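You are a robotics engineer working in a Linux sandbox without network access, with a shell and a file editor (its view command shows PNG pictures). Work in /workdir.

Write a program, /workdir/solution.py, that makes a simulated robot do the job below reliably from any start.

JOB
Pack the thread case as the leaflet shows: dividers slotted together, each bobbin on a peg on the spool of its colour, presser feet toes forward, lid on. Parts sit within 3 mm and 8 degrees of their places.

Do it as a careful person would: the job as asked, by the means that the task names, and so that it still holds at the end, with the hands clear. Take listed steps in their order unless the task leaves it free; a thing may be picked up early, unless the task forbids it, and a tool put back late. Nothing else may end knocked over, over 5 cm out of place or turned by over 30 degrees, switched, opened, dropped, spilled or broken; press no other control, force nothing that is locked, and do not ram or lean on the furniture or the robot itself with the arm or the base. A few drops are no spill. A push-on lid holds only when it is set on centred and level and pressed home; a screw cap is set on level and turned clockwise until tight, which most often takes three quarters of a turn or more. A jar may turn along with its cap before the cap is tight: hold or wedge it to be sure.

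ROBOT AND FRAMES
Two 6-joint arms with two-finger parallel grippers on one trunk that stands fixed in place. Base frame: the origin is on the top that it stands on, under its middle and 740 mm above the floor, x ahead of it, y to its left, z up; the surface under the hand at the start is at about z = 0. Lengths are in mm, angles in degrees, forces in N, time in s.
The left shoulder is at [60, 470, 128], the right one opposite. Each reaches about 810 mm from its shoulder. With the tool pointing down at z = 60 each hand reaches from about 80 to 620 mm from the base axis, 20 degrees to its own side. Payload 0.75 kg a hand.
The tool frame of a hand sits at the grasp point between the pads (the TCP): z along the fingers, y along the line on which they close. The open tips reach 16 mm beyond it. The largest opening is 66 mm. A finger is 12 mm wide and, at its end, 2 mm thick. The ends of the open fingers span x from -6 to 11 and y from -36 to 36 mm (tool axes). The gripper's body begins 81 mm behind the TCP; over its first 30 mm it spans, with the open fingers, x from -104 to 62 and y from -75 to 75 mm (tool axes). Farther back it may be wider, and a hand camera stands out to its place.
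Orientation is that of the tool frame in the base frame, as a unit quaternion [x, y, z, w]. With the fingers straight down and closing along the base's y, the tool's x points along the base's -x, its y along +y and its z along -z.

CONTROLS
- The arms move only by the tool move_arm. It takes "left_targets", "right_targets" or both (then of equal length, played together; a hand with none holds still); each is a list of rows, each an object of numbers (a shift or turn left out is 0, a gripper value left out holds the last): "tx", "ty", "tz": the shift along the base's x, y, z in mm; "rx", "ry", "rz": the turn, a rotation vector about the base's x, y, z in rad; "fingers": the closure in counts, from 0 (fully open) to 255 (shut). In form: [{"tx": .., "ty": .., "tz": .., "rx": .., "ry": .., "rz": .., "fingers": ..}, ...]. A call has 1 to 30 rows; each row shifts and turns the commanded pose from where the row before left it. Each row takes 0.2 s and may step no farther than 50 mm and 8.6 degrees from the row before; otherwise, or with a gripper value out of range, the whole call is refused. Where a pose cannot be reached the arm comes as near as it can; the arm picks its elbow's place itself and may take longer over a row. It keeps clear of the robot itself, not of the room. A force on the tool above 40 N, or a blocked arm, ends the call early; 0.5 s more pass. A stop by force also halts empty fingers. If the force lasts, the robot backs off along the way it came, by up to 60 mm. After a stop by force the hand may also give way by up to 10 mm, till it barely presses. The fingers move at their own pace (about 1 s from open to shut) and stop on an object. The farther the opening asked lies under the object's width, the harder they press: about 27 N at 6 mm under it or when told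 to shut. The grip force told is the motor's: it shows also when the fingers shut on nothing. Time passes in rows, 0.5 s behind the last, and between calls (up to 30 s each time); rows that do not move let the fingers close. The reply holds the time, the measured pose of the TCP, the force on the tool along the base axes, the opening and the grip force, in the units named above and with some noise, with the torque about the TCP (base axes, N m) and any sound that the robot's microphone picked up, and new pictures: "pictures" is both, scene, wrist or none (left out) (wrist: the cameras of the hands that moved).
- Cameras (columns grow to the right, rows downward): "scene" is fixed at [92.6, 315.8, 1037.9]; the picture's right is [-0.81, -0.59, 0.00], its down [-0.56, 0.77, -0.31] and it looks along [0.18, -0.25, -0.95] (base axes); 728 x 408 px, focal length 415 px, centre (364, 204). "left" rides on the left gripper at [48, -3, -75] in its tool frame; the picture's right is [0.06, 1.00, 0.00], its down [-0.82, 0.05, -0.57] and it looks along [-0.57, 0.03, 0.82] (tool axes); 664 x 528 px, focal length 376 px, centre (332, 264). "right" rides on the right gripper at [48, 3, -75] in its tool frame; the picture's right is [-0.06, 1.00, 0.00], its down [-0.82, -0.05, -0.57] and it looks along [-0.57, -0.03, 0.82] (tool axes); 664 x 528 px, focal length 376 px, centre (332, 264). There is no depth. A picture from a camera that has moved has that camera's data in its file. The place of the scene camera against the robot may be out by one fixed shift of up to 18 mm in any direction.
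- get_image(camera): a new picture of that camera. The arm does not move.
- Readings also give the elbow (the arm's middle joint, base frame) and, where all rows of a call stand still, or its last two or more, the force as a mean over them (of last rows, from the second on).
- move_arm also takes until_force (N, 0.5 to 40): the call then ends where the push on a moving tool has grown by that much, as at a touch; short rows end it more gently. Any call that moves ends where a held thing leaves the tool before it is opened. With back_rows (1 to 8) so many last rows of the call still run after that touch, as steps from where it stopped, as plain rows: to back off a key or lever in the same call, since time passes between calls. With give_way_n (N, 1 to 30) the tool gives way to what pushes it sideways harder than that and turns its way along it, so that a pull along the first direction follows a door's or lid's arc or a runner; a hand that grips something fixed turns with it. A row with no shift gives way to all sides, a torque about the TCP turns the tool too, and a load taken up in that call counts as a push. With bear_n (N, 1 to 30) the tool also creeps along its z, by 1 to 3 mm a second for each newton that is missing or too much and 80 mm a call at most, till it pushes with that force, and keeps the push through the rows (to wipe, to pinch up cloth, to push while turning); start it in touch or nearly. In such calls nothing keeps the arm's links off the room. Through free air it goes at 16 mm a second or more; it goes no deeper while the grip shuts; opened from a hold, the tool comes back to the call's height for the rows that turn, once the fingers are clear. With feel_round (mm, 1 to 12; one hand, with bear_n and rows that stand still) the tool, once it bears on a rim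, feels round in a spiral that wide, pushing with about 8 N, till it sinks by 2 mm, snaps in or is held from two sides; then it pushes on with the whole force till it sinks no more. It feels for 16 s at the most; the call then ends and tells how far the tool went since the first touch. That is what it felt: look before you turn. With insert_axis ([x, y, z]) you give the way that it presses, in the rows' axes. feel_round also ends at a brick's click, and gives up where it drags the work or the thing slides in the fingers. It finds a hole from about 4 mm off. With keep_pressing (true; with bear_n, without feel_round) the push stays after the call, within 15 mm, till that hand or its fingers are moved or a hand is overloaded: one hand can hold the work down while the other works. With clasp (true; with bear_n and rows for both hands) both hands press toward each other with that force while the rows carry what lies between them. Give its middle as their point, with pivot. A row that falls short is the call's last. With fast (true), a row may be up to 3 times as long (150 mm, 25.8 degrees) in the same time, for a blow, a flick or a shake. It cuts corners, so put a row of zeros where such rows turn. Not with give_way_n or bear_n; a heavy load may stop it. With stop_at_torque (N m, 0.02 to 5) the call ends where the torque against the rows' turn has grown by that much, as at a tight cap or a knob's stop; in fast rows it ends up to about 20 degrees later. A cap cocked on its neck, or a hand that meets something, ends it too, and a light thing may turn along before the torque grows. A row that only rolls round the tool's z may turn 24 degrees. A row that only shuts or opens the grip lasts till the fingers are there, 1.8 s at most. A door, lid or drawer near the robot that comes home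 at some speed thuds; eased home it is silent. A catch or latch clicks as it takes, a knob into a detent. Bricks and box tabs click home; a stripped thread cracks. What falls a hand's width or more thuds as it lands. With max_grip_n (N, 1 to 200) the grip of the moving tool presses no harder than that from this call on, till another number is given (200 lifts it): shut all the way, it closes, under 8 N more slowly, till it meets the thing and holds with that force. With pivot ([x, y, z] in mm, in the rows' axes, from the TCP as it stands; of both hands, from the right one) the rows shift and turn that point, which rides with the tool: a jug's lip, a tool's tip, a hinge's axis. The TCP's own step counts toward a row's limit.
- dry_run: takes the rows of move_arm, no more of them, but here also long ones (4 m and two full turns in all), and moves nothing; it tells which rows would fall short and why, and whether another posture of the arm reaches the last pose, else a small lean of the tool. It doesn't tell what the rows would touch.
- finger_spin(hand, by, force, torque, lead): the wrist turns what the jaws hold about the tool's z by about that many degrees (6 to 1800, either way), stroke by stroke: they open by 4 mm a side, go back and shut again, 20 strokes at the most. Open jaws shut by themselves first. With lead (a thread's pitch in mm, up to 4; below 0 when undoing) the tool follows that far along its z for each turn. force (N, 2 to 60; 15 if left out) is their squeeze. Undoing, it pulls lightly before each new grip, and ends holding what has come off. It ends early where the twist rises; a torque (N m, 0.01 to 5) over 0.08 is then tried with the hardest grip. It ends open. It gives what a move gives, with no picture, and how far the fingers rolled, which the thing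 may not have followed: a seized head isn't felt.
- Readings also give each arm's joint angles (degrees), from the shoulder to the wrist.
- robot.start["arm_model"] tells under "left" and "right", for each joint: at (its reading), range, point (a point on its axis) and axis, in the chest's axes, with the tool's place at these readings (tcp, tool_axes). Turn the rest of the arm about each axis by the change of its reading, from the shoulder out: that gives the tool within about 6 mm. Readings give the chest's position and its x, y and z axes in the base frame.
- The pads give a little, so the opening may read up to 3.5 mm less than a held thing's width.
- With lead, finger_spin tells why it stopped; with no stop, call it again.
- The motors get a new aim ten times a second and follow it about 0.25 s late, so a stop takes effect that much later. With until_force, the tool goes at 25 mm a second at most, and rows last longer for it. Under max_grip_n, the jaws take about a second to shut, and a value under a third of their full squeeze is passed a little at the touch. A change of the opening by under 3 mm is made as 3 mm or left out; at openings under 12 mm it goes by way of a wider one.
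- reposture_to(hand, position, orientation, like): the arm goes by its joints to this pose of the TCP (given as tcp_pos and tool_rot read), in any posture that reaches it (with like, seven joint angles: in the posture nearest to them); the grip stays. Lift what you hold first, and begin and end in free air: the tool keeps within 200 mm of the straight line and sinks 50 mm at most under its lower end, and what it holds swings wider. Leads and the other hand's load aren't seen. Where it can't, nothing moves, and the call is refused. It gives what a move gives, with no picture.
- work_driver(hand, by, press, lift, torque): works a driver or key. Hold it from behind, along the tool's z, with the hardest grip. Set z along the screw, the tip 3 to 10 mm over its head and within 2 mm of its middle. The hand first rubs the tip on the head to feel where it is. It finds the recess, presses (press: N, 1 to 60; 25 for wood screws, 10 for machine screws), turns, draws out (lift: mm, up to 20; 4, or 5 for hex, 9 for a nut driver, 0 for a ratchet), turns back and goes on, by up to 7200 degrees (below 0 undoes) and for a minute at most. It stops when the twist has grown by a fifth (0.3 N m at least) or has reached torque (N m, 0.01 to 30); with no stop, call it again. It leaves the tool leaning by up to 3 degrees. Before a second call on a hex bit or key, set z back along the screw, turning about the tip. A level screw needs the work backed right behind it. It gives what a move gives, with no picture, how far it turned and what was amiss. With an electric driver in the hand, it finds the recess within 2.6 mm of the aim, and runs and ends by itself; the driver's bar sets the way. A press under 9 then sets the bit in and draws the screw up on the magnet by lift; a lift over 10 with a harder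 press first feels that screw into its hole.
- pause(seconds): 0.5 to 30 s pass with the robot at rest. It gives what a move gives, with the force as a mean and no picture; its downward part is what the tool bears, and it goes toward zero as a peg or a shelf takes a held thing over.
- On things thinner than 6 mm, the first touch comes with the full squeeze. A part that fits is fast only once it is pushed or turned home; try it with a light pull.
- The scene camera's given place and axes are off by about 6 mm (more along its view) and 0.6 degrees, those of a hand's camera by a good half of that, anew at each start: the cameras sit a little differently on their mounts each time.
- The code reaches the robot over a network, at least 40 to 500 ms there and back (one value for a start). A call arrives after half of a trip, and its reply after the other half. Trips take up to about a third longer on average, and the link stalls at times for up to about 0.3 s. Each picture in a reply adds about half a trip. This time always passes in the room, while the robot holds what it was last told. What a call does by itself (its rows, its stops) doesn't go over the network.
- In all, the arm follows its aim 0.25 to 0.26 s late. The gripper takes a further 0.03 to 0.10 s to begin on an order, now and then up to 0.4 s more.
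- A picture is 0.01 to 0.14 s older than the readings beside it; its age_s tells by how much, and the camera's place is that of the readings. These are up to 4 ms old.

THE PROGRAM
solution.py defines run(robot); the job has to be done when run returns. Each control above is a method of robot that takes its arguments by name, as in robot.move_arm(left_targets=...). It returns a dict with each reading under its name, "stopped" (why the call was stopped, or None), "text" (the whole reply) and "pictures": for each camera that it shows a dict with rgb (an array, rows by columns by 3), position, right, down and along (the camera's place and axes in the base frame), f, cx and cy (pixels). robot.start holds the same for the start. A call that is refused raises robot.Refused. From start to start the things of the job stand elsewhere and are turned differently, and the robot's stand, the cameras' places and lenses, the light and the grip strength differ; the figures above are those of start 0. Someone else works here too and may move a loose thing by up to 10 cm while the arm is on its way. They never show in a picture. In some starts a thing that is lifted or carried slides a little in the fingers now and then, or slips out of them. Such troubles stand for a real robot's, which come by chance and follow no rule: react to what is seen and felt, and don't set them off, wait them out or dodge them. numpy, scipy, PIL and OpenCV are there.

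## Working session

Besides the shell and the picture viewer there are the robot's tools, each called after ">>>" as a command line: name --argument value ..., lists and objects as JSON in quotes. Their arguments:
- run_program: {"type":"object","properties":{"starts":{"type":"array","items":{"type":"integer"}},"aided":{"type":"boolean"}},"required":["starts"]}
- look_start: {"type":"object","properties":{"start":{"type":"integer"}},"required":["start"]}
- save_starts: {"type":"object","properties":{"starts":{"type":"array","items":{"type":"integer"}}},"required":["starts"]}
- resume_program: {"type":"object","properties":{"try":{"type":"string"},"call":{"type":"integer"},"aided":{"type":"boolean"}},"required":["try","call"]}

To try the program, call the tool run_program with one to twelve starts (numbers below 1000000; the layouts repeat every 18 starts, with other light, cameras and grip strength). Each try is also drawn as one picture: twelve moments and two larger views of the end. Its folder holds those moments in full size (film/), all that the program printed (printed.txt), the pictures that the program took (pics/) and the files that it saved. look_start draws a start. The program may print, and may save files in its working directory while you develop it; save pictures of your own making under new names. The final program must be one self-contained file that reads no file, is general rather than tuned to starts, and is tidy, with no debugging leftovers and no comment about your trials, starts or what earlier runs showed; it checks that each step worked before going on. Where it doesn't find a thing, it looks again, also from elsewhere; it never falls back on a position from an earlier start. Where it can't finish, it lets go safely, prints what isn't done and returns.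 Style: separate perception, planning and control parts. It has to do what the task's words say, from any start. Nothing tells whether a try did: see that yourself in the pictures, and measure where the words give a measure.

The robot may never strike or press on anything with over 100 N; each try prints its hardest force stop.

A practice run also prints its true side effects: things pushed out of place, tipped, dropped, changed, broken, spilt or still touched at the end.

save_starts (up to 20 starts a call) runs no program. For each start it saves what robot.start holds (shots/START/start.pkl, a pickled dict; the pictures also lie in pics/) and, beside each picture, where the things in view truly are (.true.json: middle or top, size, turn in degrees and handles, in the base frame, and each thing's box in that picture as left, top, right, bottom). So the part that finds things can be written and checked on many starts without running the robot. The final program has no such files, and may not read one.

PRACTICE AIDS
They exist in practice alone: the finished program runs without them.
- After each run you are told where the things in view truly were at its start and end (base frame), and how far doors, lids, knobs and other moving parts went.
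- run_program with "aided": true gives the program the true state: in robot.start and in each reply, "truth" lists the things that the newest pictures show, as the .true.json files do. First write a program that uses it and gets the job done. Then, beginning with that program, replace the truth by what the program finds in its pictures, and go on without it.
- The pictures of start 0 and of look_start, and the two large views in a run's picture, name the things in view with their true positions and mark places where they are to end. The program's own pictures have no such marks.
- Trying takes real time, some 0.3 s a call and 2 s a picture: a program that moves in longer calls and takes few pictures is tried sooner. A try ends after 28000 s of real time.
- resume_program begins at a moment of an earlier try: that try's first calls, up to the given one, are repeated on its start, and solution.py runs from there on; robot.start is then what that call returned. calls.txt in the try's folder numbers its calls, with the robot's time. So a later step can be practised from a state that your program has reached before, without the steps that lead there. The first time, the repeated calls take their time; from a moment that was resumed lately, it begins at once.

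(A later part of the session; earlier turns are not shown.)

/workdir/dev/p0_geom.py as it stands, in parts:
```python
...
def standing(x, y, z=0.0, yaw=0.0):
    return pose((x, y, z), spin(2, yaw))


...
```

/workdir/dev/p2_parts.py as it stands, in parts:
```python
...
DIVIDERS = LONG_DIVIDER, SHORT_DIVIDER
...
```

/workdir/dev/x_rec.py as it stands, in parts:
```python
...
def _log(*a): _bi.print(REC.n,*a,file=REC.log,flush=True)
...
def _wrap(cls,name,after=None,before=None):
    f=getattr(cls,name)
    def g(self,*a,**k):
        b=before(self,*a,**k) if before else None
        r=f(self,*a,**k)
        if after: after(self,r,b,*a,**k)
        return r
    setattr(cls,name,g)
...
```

```bash
cd /workdir/dev; cat build.py; cat x_drop.py; cat fe.py; wc -l x_rec.py; grep -n "BRING" -B6 -A12 x_rec.py
```

```text
# usage: build.py [tail ...]  -> writes ../solution.py (parts + optional dev tails)
import glob,sys
src=''.join(open(f).read() for f in sorted(glob.glob('/workdir/dev/p[0-9]_*.py')))
for t in sys.argv[1:2]: src+='\n\n'+open(f'/workdir/dev/{t}.py').read()
only=dict(a.split('=') for a in sys.argv if '=' in a); sys.argv=[a for a in sys.argv if '=' not in a]
if only: src+='_ONLY=%r\n'%only
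if len(sys.argv)>2: src+='_RESUME=%r\n'%('/workdir/runs/%s/ck%03d.pkl'%(sys.argv[2],int(sys.argv[3])))
compile(src,'solution.py','exec')
open('/workdir/solution.py','w').write(src); print(len(src.splitlines()),'lines')
# ---- development only: records every reply and logs the steps, so that a try can be replayed offline
import pickle as _pk, traceback as _tb, time as _time, re as _re, builtins as _bi
np.set_printoptions(suppress=True,linewidth=200,precision=1)
def yaw_of(t):
    return float(np.degrees(np.arctan2(t[1, 0], t[0, 0])))


def wrap(degrees, period=360.0):
    return (degrees + period / 2) % period - period / 2


class _Rec:
    def __init__(s,robot):
        s.r=robot; s.start=robot.start; s.Refused=robot.Refused; s.live=type(robot).__name__!='Player'; s.n=0; s.pics=0
        s.log=open('log.txt' if s.live or 'sim_' in _os.getcwd() else '/tmp/replay_log.txt','w'); s.f=None; s.ovl=s.live and open('ovl.pkl','wb'); s.put('start',{},robot.start)
    def put(s,name,kw,rep):
        s.last=rep; s.pics+=bool(rep.get('pictures'))
        if not s.live: return
        if s.n%100==0: s.f=open('rec%02d.pkl'%(s.n//100),'wb')
        d=dict(rep); d['pictures']={k:{**p,'rgb':cv2.imencode('.png',np.ascontiguousarray(p['rgb']),[cv2.IMWRITE_PNG_COMPRESSION,1])[1]} for k,p in (rep.get('pictures') or {}).items()}
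        _pk.dump((name,kw,d),s.f); s.f.flush()
    def __getattr__(s,name):
        f=getattr(s.r,name)
        def call(**kw):
            rep=f(**kw); s.n+=1; s.put(name,kw,rep)
            if rep.get('stopped'): _log('STOPPED',rep['stopped'])
            for l in rep['text'].splitlines():
                if _re.search('sound|heard|thud|click',l) and not _re.search(': *none',l,_re.I): _log('SOUND',l[:150])
            return rep
        return call
def _log(*a): _bi.print(REC.n,*a,file=REC.log,flush=True)
def print(*a): _log('!!',*a); _bi.print(REC.n,*a)
def _f(v): return '['+' '.join('%.1f'%x for x in v)+']'
def _wrap(cls,name,after=None,before=None):
    f=getattr(cls,name)
    def g(self,*a,**k):
        b=before(self,*a,**k) if before else None
        r=f(self,*a,**k)
        if after: after(self,r,b,*a,**k)
        return r
    setattr(cls,name,g)
_M={}
_wrap(Probe,'nearest',lambda P,r,b:_M.update(near=r))
_wrap(Probe,'shifted',lambda P,r,b,n:_M.update(wide=r))
_wrap(Probe,'colours',lambda P,r,b,t:_M.get('od') or _M.update(col=r))
_wrap(Probe,'outdone',lambda P,r,b,*a:_M.update(far=r),lambda *a:_M.update(od=1))
_FOUND=[]
_wrap(World,'sightings',lambda W,r,b,*a:_FOUND.extend(r))
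def _m0(W,v,th,*a,**k): _M.clear(); return W.belief.guess(v.camera,th)[0]
def _m1(W,r,b,v,th,loose=False,wary=False,least=0):
    if loose or wary or th.kind is CASE:
        d=inverse(b)@W.belief.guess(v.camera,th)[0]; n,w=_M.get('near'),_M.get('wide')
        _log('   m',th.name,r,'%.2f %.2f w%.0f%s%s'%((w or n).match if n else 0,*_M['col'],' SHIFT %.2f/%d>%.2f/%d'%(n.match,n.count,w.match,w.count) if w else '',' FAR'*bool(_M.get('far'))) if 'col' in _M else '-',_f(step_of(d)) if r else '')
        t=inverse(v.camera.pose)@th.pose; P=visible_edges(v,th.kind.shape,t,W.bodies(v.camera,th),W.table_in(v)[:3,2],600)[0]
        if REC.live: _pk.dump((REC.n,th.name,v.project(apply(t,P)).astype('f4'),v.project(apply(t,th.kind.shape.hull)).astype('f4')),REC.ovl); REC.ovl.flush()
_wrap(World,'measure',_m1,_m0)
def _truth(th):
    nm={'case':'thread case','peg':'bobbin peg'}.get(th.name,th.name.replace(' foot',' presser foot') if th.name.endswith('foot') else th.name)
    c=[np.array(t['centre']) for t in REC.last.get('truth') or [] if t['name']==nm]; m=apply(th.pose,th.kind.shape.middle)
    return min((x-m for x in c),key=np.linalg.norm) if c else None
def _wb(H,r,b,v,hand,pl,wary):
    if isinstance(pl.parent,Thing):
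        a,c=_truth(hand.held),_truth(pl.parent)
        if a is not None and c is not None: _log('   true-est',_f(a-c))
_wrap(Handler,'watch_both',_wb)
_wrap(Hand,'trace',lambda h,r,b,T:_log('   wiggle miss',_f((h.tool.pose-T[-1])[:3,3]),'F',_f(REC.last[h.side+'_ft_force'])))
def _named():
    d={k:v for k,v in globals().items() if isinstance(v,Kind) or isinstance(v,type) and v.__module__==Kind.__module__}
    for n in ('SPOOLS','BOBBINS','FEET'): d.update({n+c:k for c,k in globals()[n].items()})
    d['robot']=REC; return d
def _save(J,th,pl):
    ids={id(v):k for k,v in _named().items()}
    class P(_pk.Pickler):
        def persistent_id(s,o): return ids.get(id(o))
    for h in J.hands: h.picture=None
    _log('BRING',th.name,'clock',REC.last.get('clock'),'cpu %d real %d'%(_time.process_time(),_time.time()-_T0))
    if REC.live:
        with open('ck%03d.pkl'%REC.n,'wb') as f: P(f).dump(J)
def _load(path):
    d=_named()
    class U(_pk.Unpickler):
        def persistent_load(s,k): return d[k]
    return U(open(path,'rb')).load()
_wrap(Job,'bring',None,_save)
def _off(th): o=inverse(th.place.pose)@th.pose; return _f(np.r_[apply(o-np.eye(4),(0,0,th.kind.shape.middle[2])),tilt_of(o),wrap(yaw_of(o),360/len(th.kind.turns))*(not th.kind.shape.round)])
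_wrap(Job,'inspect',lambda J,r,b:_log('INSPECT',*['%s%s'%(t.name[0]+t.name.split()[-1][:2],_f((t.pose-t.ideal())[:2,3])) for t in J.contents],[t.name for t in r]))
import os as _os
_ONLY={}; _bring=Job.bring
def _b2(J,th,pl):
    if _re.search(_ONLY.get(_os.getcwd().split('start')[-1],''),th.name): return _bring(J,th,pl)
    th.place=pl; Job.inspect=lambda J:[]
Job.bring=_b2
_RESUME=None; _T0=_time.time()
_wrap(World,'find',lambda W,r,b,th,views,*a,**k:_log('find',th.name,len(views),'%.2f'%r,[(round(float(s.score),2),*s.pose[:2,3].round().astype(int).tolist(),round(tilt_of(s.pose))) for s in sorted(_FOUND,key=lambda s:-s.score)[:1 if r>.75 else 3]]),lambda *a,**k:_FOUND.clear())
_wrap(Handler,'pick',lambda H,r,b,th,h:_log(' picked gap %.1f'%h.hand.gap,_f(step_of(h.grasp@th.local))),
      lambda H,th,h:_log('PICK',th.name,h.hand.side,'cost %.1f'%h.cost,_f(th.pose[:3,3]),'grip',_f(h.grip.point),h.grip.yaw,'lean %.0f'%(180-tilt_of(th.pose@h.grasp)),'to',getattr(h.place.parent,'name','table')))
_wrap(Handler,'put',lambda H,r,th,hand,pl,**k:_log(' put off',_f(np.r_[(inverse(pl.pose)@th.pose)[:3,3],tilt_of(inverse(pl.pose)@th.pose),wrap(yaw_of(inverse(pl.pose)@th.pose),360/len(th.kind.turns))])),lambda H,hand,pl,**k:hand.held)
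def _g1(h,r,b,goal,*a,**k):
    if k.get('free') is False: _log('   g miss',_f((h.tool.pose-goal)[:3,3]),'F',_f(REC.last[h.side+'_ft_force']))
_wrap(Hand,'glide',_g1)
_wrap(Hand,'settle',lambda h,r,n,goal,P,*w:_log('   settle',REC.n-n,*[_f(x) for x in apply(h.tool.pose-goal,P)]),lambda h,*a:REC.n)
# ---- events for the shadow replay
def _things(J): return [J.case,J.lid,J.leaflet,J.block,*J.cans,*J.dividers,*J.pegs,*J.spools,*J.bobbins,*J.feet,*J.holders,J.world.table,J.world,J.handler,J.world.belief,*J.hands,J.world.things[0],J]
_EV=dict(f=None,depth=0,views=0)
def _event(cls,name):
    f=getattr(cls,name)
    def g(self,*a,**k):
        if _EV['f'] and not _EV['depth']:
            ids={id(o):i for i,o in enumerate(_things(JOB))}
            class P(_pk.Pickler):
                def persistent_id(s,o): return ('view',o.tag) if isinstance(o,View) else 'Place' if o is Place else ids.get(id(o))
            P(_EV['f']).dump((REC.n,self,name,() if name in('read','overhead_view') else a,k,[t.lost for t in _things(JOB)[:24]],[t.place for t in _things(JOB)[:24]])); _EV['f'].flush()
        _EV['depth']+=1
        try: r=f(self,*a,**k)
        finally: _EV['depth']-=1
        if name.endswith('_view'): r.tag=REC.n
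        return r
    setattr(cls,name,g)
for _c,_ns in ((Hand,'read hold'),(World,'hand_view overhead_view kept discard measure find take_up set jostled set_down square_up'),(Handler,'watch watch_both watch_place check'),(Belief,'attach')):
    for _n in _ns.split():
        if hasattr(_c,_n): _event(_c,_n)
_wrap(World,'face_case',lambda W,r,b,*a:_log('LABEL %.0f'%r))
_wrap(Descent,'passes',lambda D,r,b,lip,aside,w:r or w or _log('   peck failed',_f(aside)))
_wrap(Planner,'opening',lambda P,r,b,h:_log('   opening +%.0f'%(r-h.gap)))
_survey,_run=surveyed_job,run
def surveyed_job(robot):
    global JOB
    JOB=_load(_RESUME) if _RESUME else _survey(robot)
    if not hasattr(JOB.world,'surroundings'): JOB.world.set(Thing('next',NEXT_WORKPLACE),JOB.leaflet,np.eye(4),.1,.1)
    if REC.live: _EV['f']=open('events.pkl','wb')
    return JOB
_fill=Job.fill
def _f2(J,things,spots):
    done=[t for t in things if _RESUME and J.in_place(t)]
    left=[s for s in spots if not any(t.place.parent is s[0] and np.allclose(t.place.local,s[1]) for t in done)]
    if left: _fill(J,[t for t in things if t not in done],left)
Job.fill=_f2
def _lid_truth(J):
    if not REC.last.get('truth') or not J.lid.seated(): return
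    for h in J.hands: J.scout.park(h); h.snap()
    h=J.hands[0]; J.scout.parked.discard(h); eye=J.world.overhead.pose[:3,3]
    for x,y in ((-110,60),(110,60),(-70,90),(70,90),(0,120),(-150,0)):
        with contextlib.suppress(Setback):
            p=apply(J.case.pose,(x,y,60)); p=p+(eye-p)*.3
            h.follow(J.planner.route(h,J.planner.within_reach(h,heading(p-(0,0,100),-60,0)),h.gap))
            T={t['name']:t for t in REC.get_image(camera='scene')['truth']}
            if any('lid' in k for k in T): break
    _log('TRUTH',len(T),{k:[t[a] for a in ('centre','yaw','tilt','foot_top_z')] for k,t in T.items() if 'lid' in k or 'tin' in k or 'case' in k})
_wrap(Job,'wind_up',None,_lid_truth)
def run(robot):
    global REC
    REC=_Rec(robot)
    try: _run(REC)
    except EOFError: raise
    except Exception: print(' | '.join(l.strip() for l in _tb.format_exc().splitlines() if l.strip(' ^~'))[-330:]); _log(_tb.format_exc())
    import resource as _rs
    print('pics',REC.pics,'cpu %.0f'%_time.process_time(),'real %d'%(_time.time()-_T0),'MB',_rs.getrusage(0).ru_maxrss//1000)

_G=np.random.default_rng(int(_os.getcwd().split('start')[-1])); _DONE=set(); _ARM=[]
_CHANCE=dict(divider=0,peg=.12,bobbin=.12,spool=.35,foot=1,block=.3,bottle=.6,tin=.6,lid=.4)
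_pick=Handler.pick
def _p3(H,th,hold):
    _pick(H,th,hold)
    if id(th) not in _DONE:
        _DONE.add(id(th))
        if _G.random()<_CHANCE[th.name.split()[-1]]: _ARM.append(th)
Handler.pick=_p3
_send=Hand.send
def _s3(h,rows,picture=False,**o):
    if _ARM and h.held and len(rows)>5:
        th=_ARM.pop(); k=int(_G.integers(0,3) if _G.random()<.85 else _G.integers(3,len(rows)-2))
        rows=rows[:k+2]+[{},{}]; rows[k]['fingers']=h.counts(h.gap+9); _send(h,rows); h.anchored=False; _log('FAULT drop',th.name,k)
        raise Setback('')
    _send(h,rows,picture,**o)
Hand.send=_s3
_LAST=[]
def print(*a):
    _log('!!',*a)
    if str(a[0]) and str(a[0]) not in _LAST and a[0]!='pics': _LAST.append(str(a[0])); _bi.print(REC.n,str(a[0])[:330 if 'File' in str(a[0]) else 110])
# fe.py RUNGLOB : final true errors per kind (aided runs)
from ev import *
import collections
S=collections.defaultdict(list)
for r in sorted(glob.glob(f'/workdir/runs/{sys.argv[1]}_start*')):
    if 'packed' not in open(r+'/printed.txt').read(): continue
    run=r.split('/')[-1]; L=load(run); E={}
    for T in L[-14:]:
        for nm,e,t,y in errs(T): E[nm]=e
    for nm,e in E.items(): S[nm.split()[-1]].append(e)
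    big=['%s %.1f,%.1f'%(nm,*e[:2]) for nm,e in E.items() if np.linalg.norm(e)>2.3]
    if big: print(run,big)
for k,v in S.items(): v=np.array(v); print(k,len(v),'mean',np.round(v.mean(0),2),'sd',np.round(v.std(0),2),'max %.1f'%np.linalg.norm(v,axis=1).max())
157 x_rec.py
70-    d['robot']=REC; return d
71-def _save(J,th,pl):
72-    ids={id(v):k for k,v in _named().items()}
73-    class P(_pk.Pickler):
74-        def persistent_id(s,o): return ids.get(id(o))
75-    for h in J.hands: h.picture=None
76:    _log('BRING',th.name,'clock',REC.last.get('clock'),'cpu %d real %d'%(_time.process_time(),_time.time()-_T0))
77-    if REC.live:
78-        with open('ck%03d.pkl'%REC.n,'wb') as f: P(f).dump(J)
79-def _load(path):
80-    d=_named()
81-    class U(_pk.Unpickler):
82-        def persistent_load(s,k): return d[k]
83-    return U(open(path,'rb')).load()
84-_wrap(Job,'bring',None,_save)
85-def _off(th): o=inverse(th.place.pose)@th.pose; return _f(np.r_[apply(o-np.eye(4),(0,0,th.kind.shape.middle[2])),tilt_of(o),wrap(yaw_of(o),360/len(th.kind.turns))*(not th.kind.shape.round)])
86-_wrap(Job,'inspect',lambda J,r,b:_log('INSPECT',*['%s%s'%(t.name[0]+t.name.split()[-1][:2],_f((t.pose-t.ideal())[:2,3])) for t in J.contents],[t.name for t in r]))
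87-import os as _os
88-_ONLY={}; _bring=Job.bring
```

```bash
cd /workdir/dev; cat x_rec.py > x_lose.py; cat >> x_lose.py <<'E'

_N=int(_re.findall(r'\d+',_os.getcwd())[-1]); _G=np.random.default_rng(_N)
def _shift(H,hand,pl,**k):
    if _N<5000 and pl is hand.held.place and _G.random()<(.4 if hand.held.kind in DIVIDERS else .15):
        c=JOB.case; a=_G.uniform(0,6.28); d=_G.uniform(8,100); y=_G.uniform(-15,15)*(_G.random()<.5)
        c.local=c.local@standing(d*np.cos(a),d*np.sin(a),0,y); _log('FAULT shift case %.0f %.0f %.0f'%(d*np.cos(a),d*np.sin(a),y),hand.held.name)
_wrap(Handler,'put',None,_shift)
_LAST=[]
def print(*a):
    _log('!!',*a)
    if str(a[0]) and str(a[0]) not in _LAST and a[0]!='pics': _LAST.append(str(a[0])); _bi.print(REC.n,str(a[0])[:330 if 'File' in str(a[0]) else 110])
E
python build.py x_lose; cat par.sh; sed -n '/__main__/,$p' sim.py | head -50; time ./par.sh sim.py 12:3 3:4 2>&1 | tail -30 | cut -c1-200
```

```text
2744 lines
#!/bin/bash
# par.sh script a b : runs script with two argument lists in parallel
export OMP_NUM_THREADS=1 OPENBLAS_NUM_THREADS=1
python $1 $2 > /tmp/o1 2>&1 &
python $1 $3 > /tmp/o2 2>&1; wait; cat /tmp/o1 /tmp/o2
if __name__=='__main__':
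    for a in sys.argv[1].split(','):
        lay,seed,fl=(a.split(':')+['0',''][len(a.split(':'))-1:])[:3]; t0=time.time(); d='/workdir/runs/sim_'+a.replace(':','_'); os.makedirs(d,exist_ok=True); os.chdir(d)
        p=Player(int(lay),int(seed),fl); out=[]
        def pr(*x): S['_log']('!!',*x); out.append('%d %s'%(S['REC'].n,' '.join(map(str,x))))
        S['print']=pr; S['run'](p); c=p.by('case')[0]; bad=[]
        G={'long divider':[(0,0,6,0)],'short divider':[(x,0,6,90) for x in (-33.5,33.5)],'peg':[(x,31,47.9,0) for x in (-67,0,67)],'foot block':[(0,-28.5,6,0)],'oil bottle':[(-67,-31,6,0)],'pin tin':[(67,-31,6,0)],'lid':[(0,0,22,0)]}
        for i,(col,ft) in enumerate(zip(SPOOLS,FEET),-1): G.update({col+' spool':[(67*i,31,6,0)],col+' bobbin':[(67*i,31,72.2,0)],ft+' foot':[(19*i,-28.5,34.3,0)]})
        for o in p.T:
            if o.name in G and not any(np.linalg.norm((e:=step_of(inverse(c.t@standing(*g))@o.t@u))[:3])<3.5 and np.linalg.norm(e[3:])<9 for g in G[o.name] for u in o.kind.turns): bad.append(o.name)
        print(a,'OK' if not bad else 'BAD %d %s'%(len(bad),bad[:2]),'%dc %ds'%(p.n,time.time()-t0),'; '.join(sorted(p.ev+out[:-1],key=lambda x:int(x.split()[0])))[-700:],flush=True)
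Traceback (most recent call last):
  File "/workdir/dev/sim.py", line 3, in <module>
    S={'__name__':'sol'}; exec(compile(open('/workdir/solution.py').read(),'sol','exec'),S); globals().update({k:v for k,v in S.items() if k[0]!='_' and k!='print'})
                          ~~~~^^^^^^^^^^^^^^^^^^^^^^^^^^^^^^^^^^^^^^^^^^^^^^^^^^^^^^^^^^^^^
  File "sol", line 2735, in <module>
IndexError: list index out of range
Traceback (most recent call last):
  File "/workdir/dev/sim.py", line 3, in <module>
    S={'__name__':'sol'}; exec(compile(open('/workdir/solution.py').read(),'sol','exec'),S); globals().update({k:v for k,v in S.items() if k[0]!='_' and k!='print'})
                          ~~~~^^^^^^^^^^^^^^^^^^^^^^^^^^^^^^^^^^^^^^^^^^^^^^^^^^^^^^^^^^^^^
  File "sol", line 2735, in <module>
IndexError: list index out of range
real	0m0.658s
user	0m0.691s
sys	0m0.192s
```

```bash
cd /workdir/dev; sed -i "s/_re.findall(r'\\\\d+',_os.getcwd())/_re.findall(r'\\\\d+','1'+_os.getcwd())/" x_lose.py; grep -n "^_N" x_lose.py; python build.py x_lose; time ./par.sh sim.py 12:3 3:4 2>&1 | tail -30 | cut -c1-900; grep -h "FAULT" -A12 ../runs/sim_12_3/log.txt | cut -c1-100 | head -50
```

```text
159:_N=int(_re.findall(r'\d+','1'+_os.getcwd())[-1]); _G=np.random.default_rng(_N)
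2744 lines
12:3 BAD 1 ['short divider'] 463c 247s 84 the case is not where it was; 138 the case is not where it was; 176 the case is not where it was; 368 the case is not where it was; 373 the case is not where it was; 462 The thread case is packed.
3:4 OK 439c 230s 65 the case is not where it was; 121 the case is not where it was; 160 the case is not where it was; 342 the white foot cannot be set down as it is held; 344 the white foot cannot be set down as it is held; 362 the case is not where it was; 365 the white foot cannot be set down as it is held; 366 the white foot cannot be set down as it is held; 438 The thread case is packed.
83 FAULT shift case 35 -12 -0 short divider
84    m short divider True 0.78 0.83 w8 [-0.1 0.2 0.2 0.3 -0.0 0.0]
84    m case False 0.09 0.24 w5 SHIFT 0.02/201>0.09/154 
84 !! the case is not where it was
86    g miss [0.1 0.7 0.7] F [0.0 0.0 0.0]
87    m case True 0.83 0.93 w21 [-0.7 -0.7 0.1 -0.2 0.0 0.2]
87 find case 1 1.59 [(1.59, 365, -46, 0)]
88    m case True 0.80 0.93 w26 [0.5 -0.2 0.0 -0.3 0.1 -0.5]
88 find case 1 1.55 [(1.55, 364, -45, 0)]
89    m short divider True 0.85 0.97 w8 [0.1 -0.1 0.6 -0.1 -0.8 -0.1]
90    m short divider True 0.86 0.96 w8 [0.1 -0.0 0.3 -0.0 -0.3 -0.0]
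91    settle 0 [-0.1 0.0 0.3] [-0.1 -0.1 0.2]
92    g miss [-0.4 -0.7 4.3] F [0.0 0.0 0.0]
--
137 FAULT shift case 1 -57 -0 teal spool
138    m teal spool True 0.76 0.90 w35 [-0.2 0.0 0.3 0.1 -0.0 0.0]
138    m case False 0.17 -0.26 w3 
138 !! the case is not where it was
140    g miss [0.9 -0.9 0.9] F [0.0 0.0 0.0]
141    m case True 0.74 0.89 w1 [0.8 0.9 -2.6 0.1 0.5 -0.1]
141 find case 1 0.79 [(0.79, 394, -1, 0)]
142    m case True 0.84 0.94 w5 [1.8 1.3 1.3 0.0 0.2 -2.5]
142 find case 1 1.45 [(1.45, 363, -44, 0)]
143    m teal spool True 0.81 0.93 w35 [-0.0 -0.0 0.0 -0.0 0.0 0.0]
143    m case True 0.91 0.94 w2 [-0.7 -0.2 0.5 0.1 0.1 0.0]
144    m teal spool True 0.79 0.94 w35 [-0.0 -0.0 0.0 0.0 0.0 0.0]
144    m case True 0.92 0.97 w2 [-0.1 -0.1 0.2 -0.0 0.0 0.0]
--
175 FAULT shift case -22 15 -0 purple spool
176    m purple spool True 0.68 0.92 w34 [-0.0 -0.1 -0.1 -0.0 0.0 0.0]
176    m case False 0.60 0.46 w8 SHIFT 0.04/266>0.60/268 FAR 
176 !! the case is not where it was
178    g miss [-0.3 0.5 -0.8] F [0.0 0.0 0.0]
179    m case True 0.90 0.94 w7 [0.9 0.9 -0.2 -0.1 0.1 -0.6]
179 find case 1 1.45 [(1.45, 362, -45, 0)]
180    m case True 0.83 0.91 w15 [-1.2 -0.6 0.5 0.0 0.1 1.2]
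180 find case 1 1.53 [(1.53, 365, -47, 0)]
181    m purple spool True 0.79 0.94 w34 [-0.0 -0.0 -0.1 -0.0 0.0 0.0]
182    m purple spool True 0.78 0.94 w34 [-0.0 -0.0 -0.0 -0.0 0.0 0.0]
183    settle 0 [0.1 0.1 0.2] [0.1 0.1 0.2]
184    g miss [0.7 0.4 2.8] F [0.0 0.0 0.0]
--
367 FAULT shift case -57 -56 0 gold foot
368    m gold foot True 0.87 0.97 w23 [-0.2 0.0 -0.1 0.1 0.3 -0.1]
368    m case False 0.01 -0.54 w1 SHIFT 0.01/255>0.01/243 
368 !! the case is not where it was
370    g miss [-1.1 0.9 0.8] F [0.0 0.0 0.0]
371    m case True 0.71 0.85 w4 [-0.1 -0.8 0.0 -0.2 0.1 0.2]
371 find case 1 1.39 [(1.39, 364, -46, 0)]
372    m case True 0.77 0.85 w7 [0.6 0.9 -0.1 -0.2 0.1 1.2]
real	4m8.350s
user	7m50.654s
sys	0m0.607s
```

```bash
cd /workdir/dev; ./lg sim_12_3 40 118 | cut -c1-110 | grep -v "settle\|rack"; grep -n "def \|class " sim.py | cut -c1-120
```

```text
40 m case .93 .98 w5 [-.1 0 0 0 0 0]
40 m long divider .94 .94 w7 [0 -.7 -.5 -.3 -.1 .2]
40 put off [-.3 .4 -.2 .2 .2]
41 PICK short divider left cost 1.1 [466.3 279.4 10.4] grip [-16.0 0 14.0] 0 lean 7 to case
42 m short divider .94 1.14 w18 [-.1 .2 0 0 0 .1]
43 m short divider .94 1.21 w15 [0 .1 -.1 0 0 0]
46 g miss [-.2 -.3 -.8] F [0 0 0]
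46 picked gap 3.2 [-1.0 0 .2 0 .2 0]
48 m short divider .91 .96 w10 [0 0 0 0 0 0]
48 m case .90 .99 w8 [0 -.1 0 0 .1 0]
49 m short divider .93 .97 w10 [0 0 0 0 0 0]
49 m case .89 .98 w5 [0 0 .1 0 0 0]
54 wiggle miss [.3 -1.0 1.4] F [0 0 0]
55 g miss [-1.0 -1.0 .3] F [0 0 0]
56 g miss [-1.7 -1.4 1.6] F [0 0 0]
56 opening +14
60 m case .89 .97 w11 [-.1 -.2 0 0 0 0]
60 m short divider .94 .92 w18 [.1 -1.9 0 -.2 0 -.2]
60 put off [-.4 -2.3 0 .2 -.2]
61 PICK short divider left cost 10.0 [427.3 288.5 10.3] grip [-16.0 0 14.0] 0 lean 0 to table
63 m short divider .94 1.17 w15 [-.2 .3 .1 .1 .1 0]
64 m short divider .93 1.21 w11 [0 .1 0 0 0 0]
68 g miss [-.1 1.2 .8] F [0 0 0]
68 picked gap 3.2 [-.1 0 .2 0 -.1 0]
69 m short divider .92 .97 w9 [-.1 0 0 0 .1 0]
70 m short divider .92 .97 w9 [0 0 0 0 0 0]
72 g miss [0 -.2 2.8] F [0 0 0]
72 opening +14
76 m short divider .92 .94 w15 [.8 .1 0 0 0 0]
76 put off [-.4 -.3 0 0 0]
76 PICK short divider right cost .6 [99.6 39.7 .1] grip [-25.0 0 14.0] 0 lean 0 to case
78 m short divider .93 .95 w40 [1.0 -.7 -.3 0 0 0]
79 m short divider .86 .93 w11 [0 .6 -.1 .2 0 -.1]
80 m short divider .87 .95 w9 [.2 .3 .2 .1 0 0]
83 g miss [1.8 -.9 -1.3] F [0 0 0]
83 picked gap 3.2 [-.4 0 -.9 0 0 0]
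83 FAULT shift case 35 -12 -0 short divider
84 m short divider .78 .83 w8 [-.1 .2 .2 .3 0 0]
84 m case False 09 .24 w5 SHIFT 02/201>09/154 
84 !! the case is not where it was
86 g miss [.1 .7 .7] F [0 0 0]
87 m case .83 .93 w21 [-.7 -.7 .1 -.2 0 .2]
87 find case 1 1.59 [(1.59, 365, -46, 0)]
88 m case .80 .93 w26 [.5 -.2 0 -.3 .1 -.5]
88 find case 1 1.55 [(1.55, 364, -45, 0)]
89 m short divider .85 .97 w8 [.1 -.1 .6 -.1 -.8 -.1]
90 m short divider .86 .96 w8 [.1 0 .3 0 -.3 0]
92 g miss [-.4 -.7 4.3] F [0 0 0]
92 opening +14
96 m short divider .86 .94 w11 [-.2 .4 0 0 0 -.1]
96 put off [-.6 -.6 0 0 0]
96 PICK short divider right cost .6 [69.7 -260.8 .1] grip [-25.0 0 14.0] 0 lean 0 to case
97 m short divider .95 .95 w40 [-.3 .1 -.3 0 0 .1]
98 m short divider .91 .92 w40 [.5 0 0 0 0 0]
99 m short divider .87 .93 w40 [.2 .1 .1 0 0 0]
102 g miss [.6 -1.0 -.4] F [0 0 0]
102 picked gap 3.3 [.4 0 -.5 0 -.2 0]
103 m short divider .89 .94 w31 [0 -.2 .1 0 .1 -.2]
103 m case .84 .96 w12 [.7 -.4 -.1 0 -.1 -.1]
104 m short divider .92 .95 w30 [0 0 0 0 0 0]
104 m case .91 .98 w10 [0 0 .1 0 0 0]
108 wiggle miss [-.4 .7 .8] F [0 0 0]
109 g miss [.7 -.7 .2] F [0 0 0]
110 g miss [-.6 .7 2.1] F [0 0 0]
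110 opening +14
114 m case .77 .96 w22 [0 0 .1 0 -.1 0]
114 m short divider .94 .91 w40 [.4 -.9 -.3 -.2 .1 .2]
114 put off [-.9 1.3 -.1 .2 .2]
115 PICK red spool left cost .1 [249.7 250.2 .5] grip [0 0 38.0] 0 lean 7 to case
117 m red spool .72 .90 w40 [-.4 -.2 .1 -.1 .1 0]
118 m red spool .76 .91 w40 [0 .1 -.2 .1 -.1 0]
6:def pieces(sh):
9:def inside(sh,P,m):
14:class O:
15:    def __init__(s,n,t): s.name,s.kind,s.t,s.on=n,K[n],t,None
16:class Player:
18:    def __init__(s,lay,seed,fl):
31:    def by(s,n): return [o for o in s.T if o.name.endswith(n)]
32:    def note(s,t):
34:    def set(s,o,t):
38:    def rides(s,a,o): return a is o or bool(a.on) and s.rides(a.on,o)
39:    def shove(s,o,far,turn,t0=None):
44:    def tool(s,h): return h.L.tool(h.q+h.err)@pose((3,0,0))
45:    def render(s,cam,p,h=None):
63:    def reply(s,cam=None,stopped=None,text=''):
69:    def pause(s,seconds): return s.reply()
70:    def get_image(s,camera): return s.reply(camera)
71:    def reposture_to(s,hand,position,orientation,like): s.H[hand].cmd=pose(position,Rotation.from_quat(orientation).a
72:    def support(s,o,t):
80:    def release(s,h):
88:    def move_arm(s,left_targets=None,right_targets=None,pictures='none',**k):
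124:        def pr(*x): S['_log']('!!',*x); out.append('%d %s'%(S['REC'].n,' '.join(map(str,x))))
```

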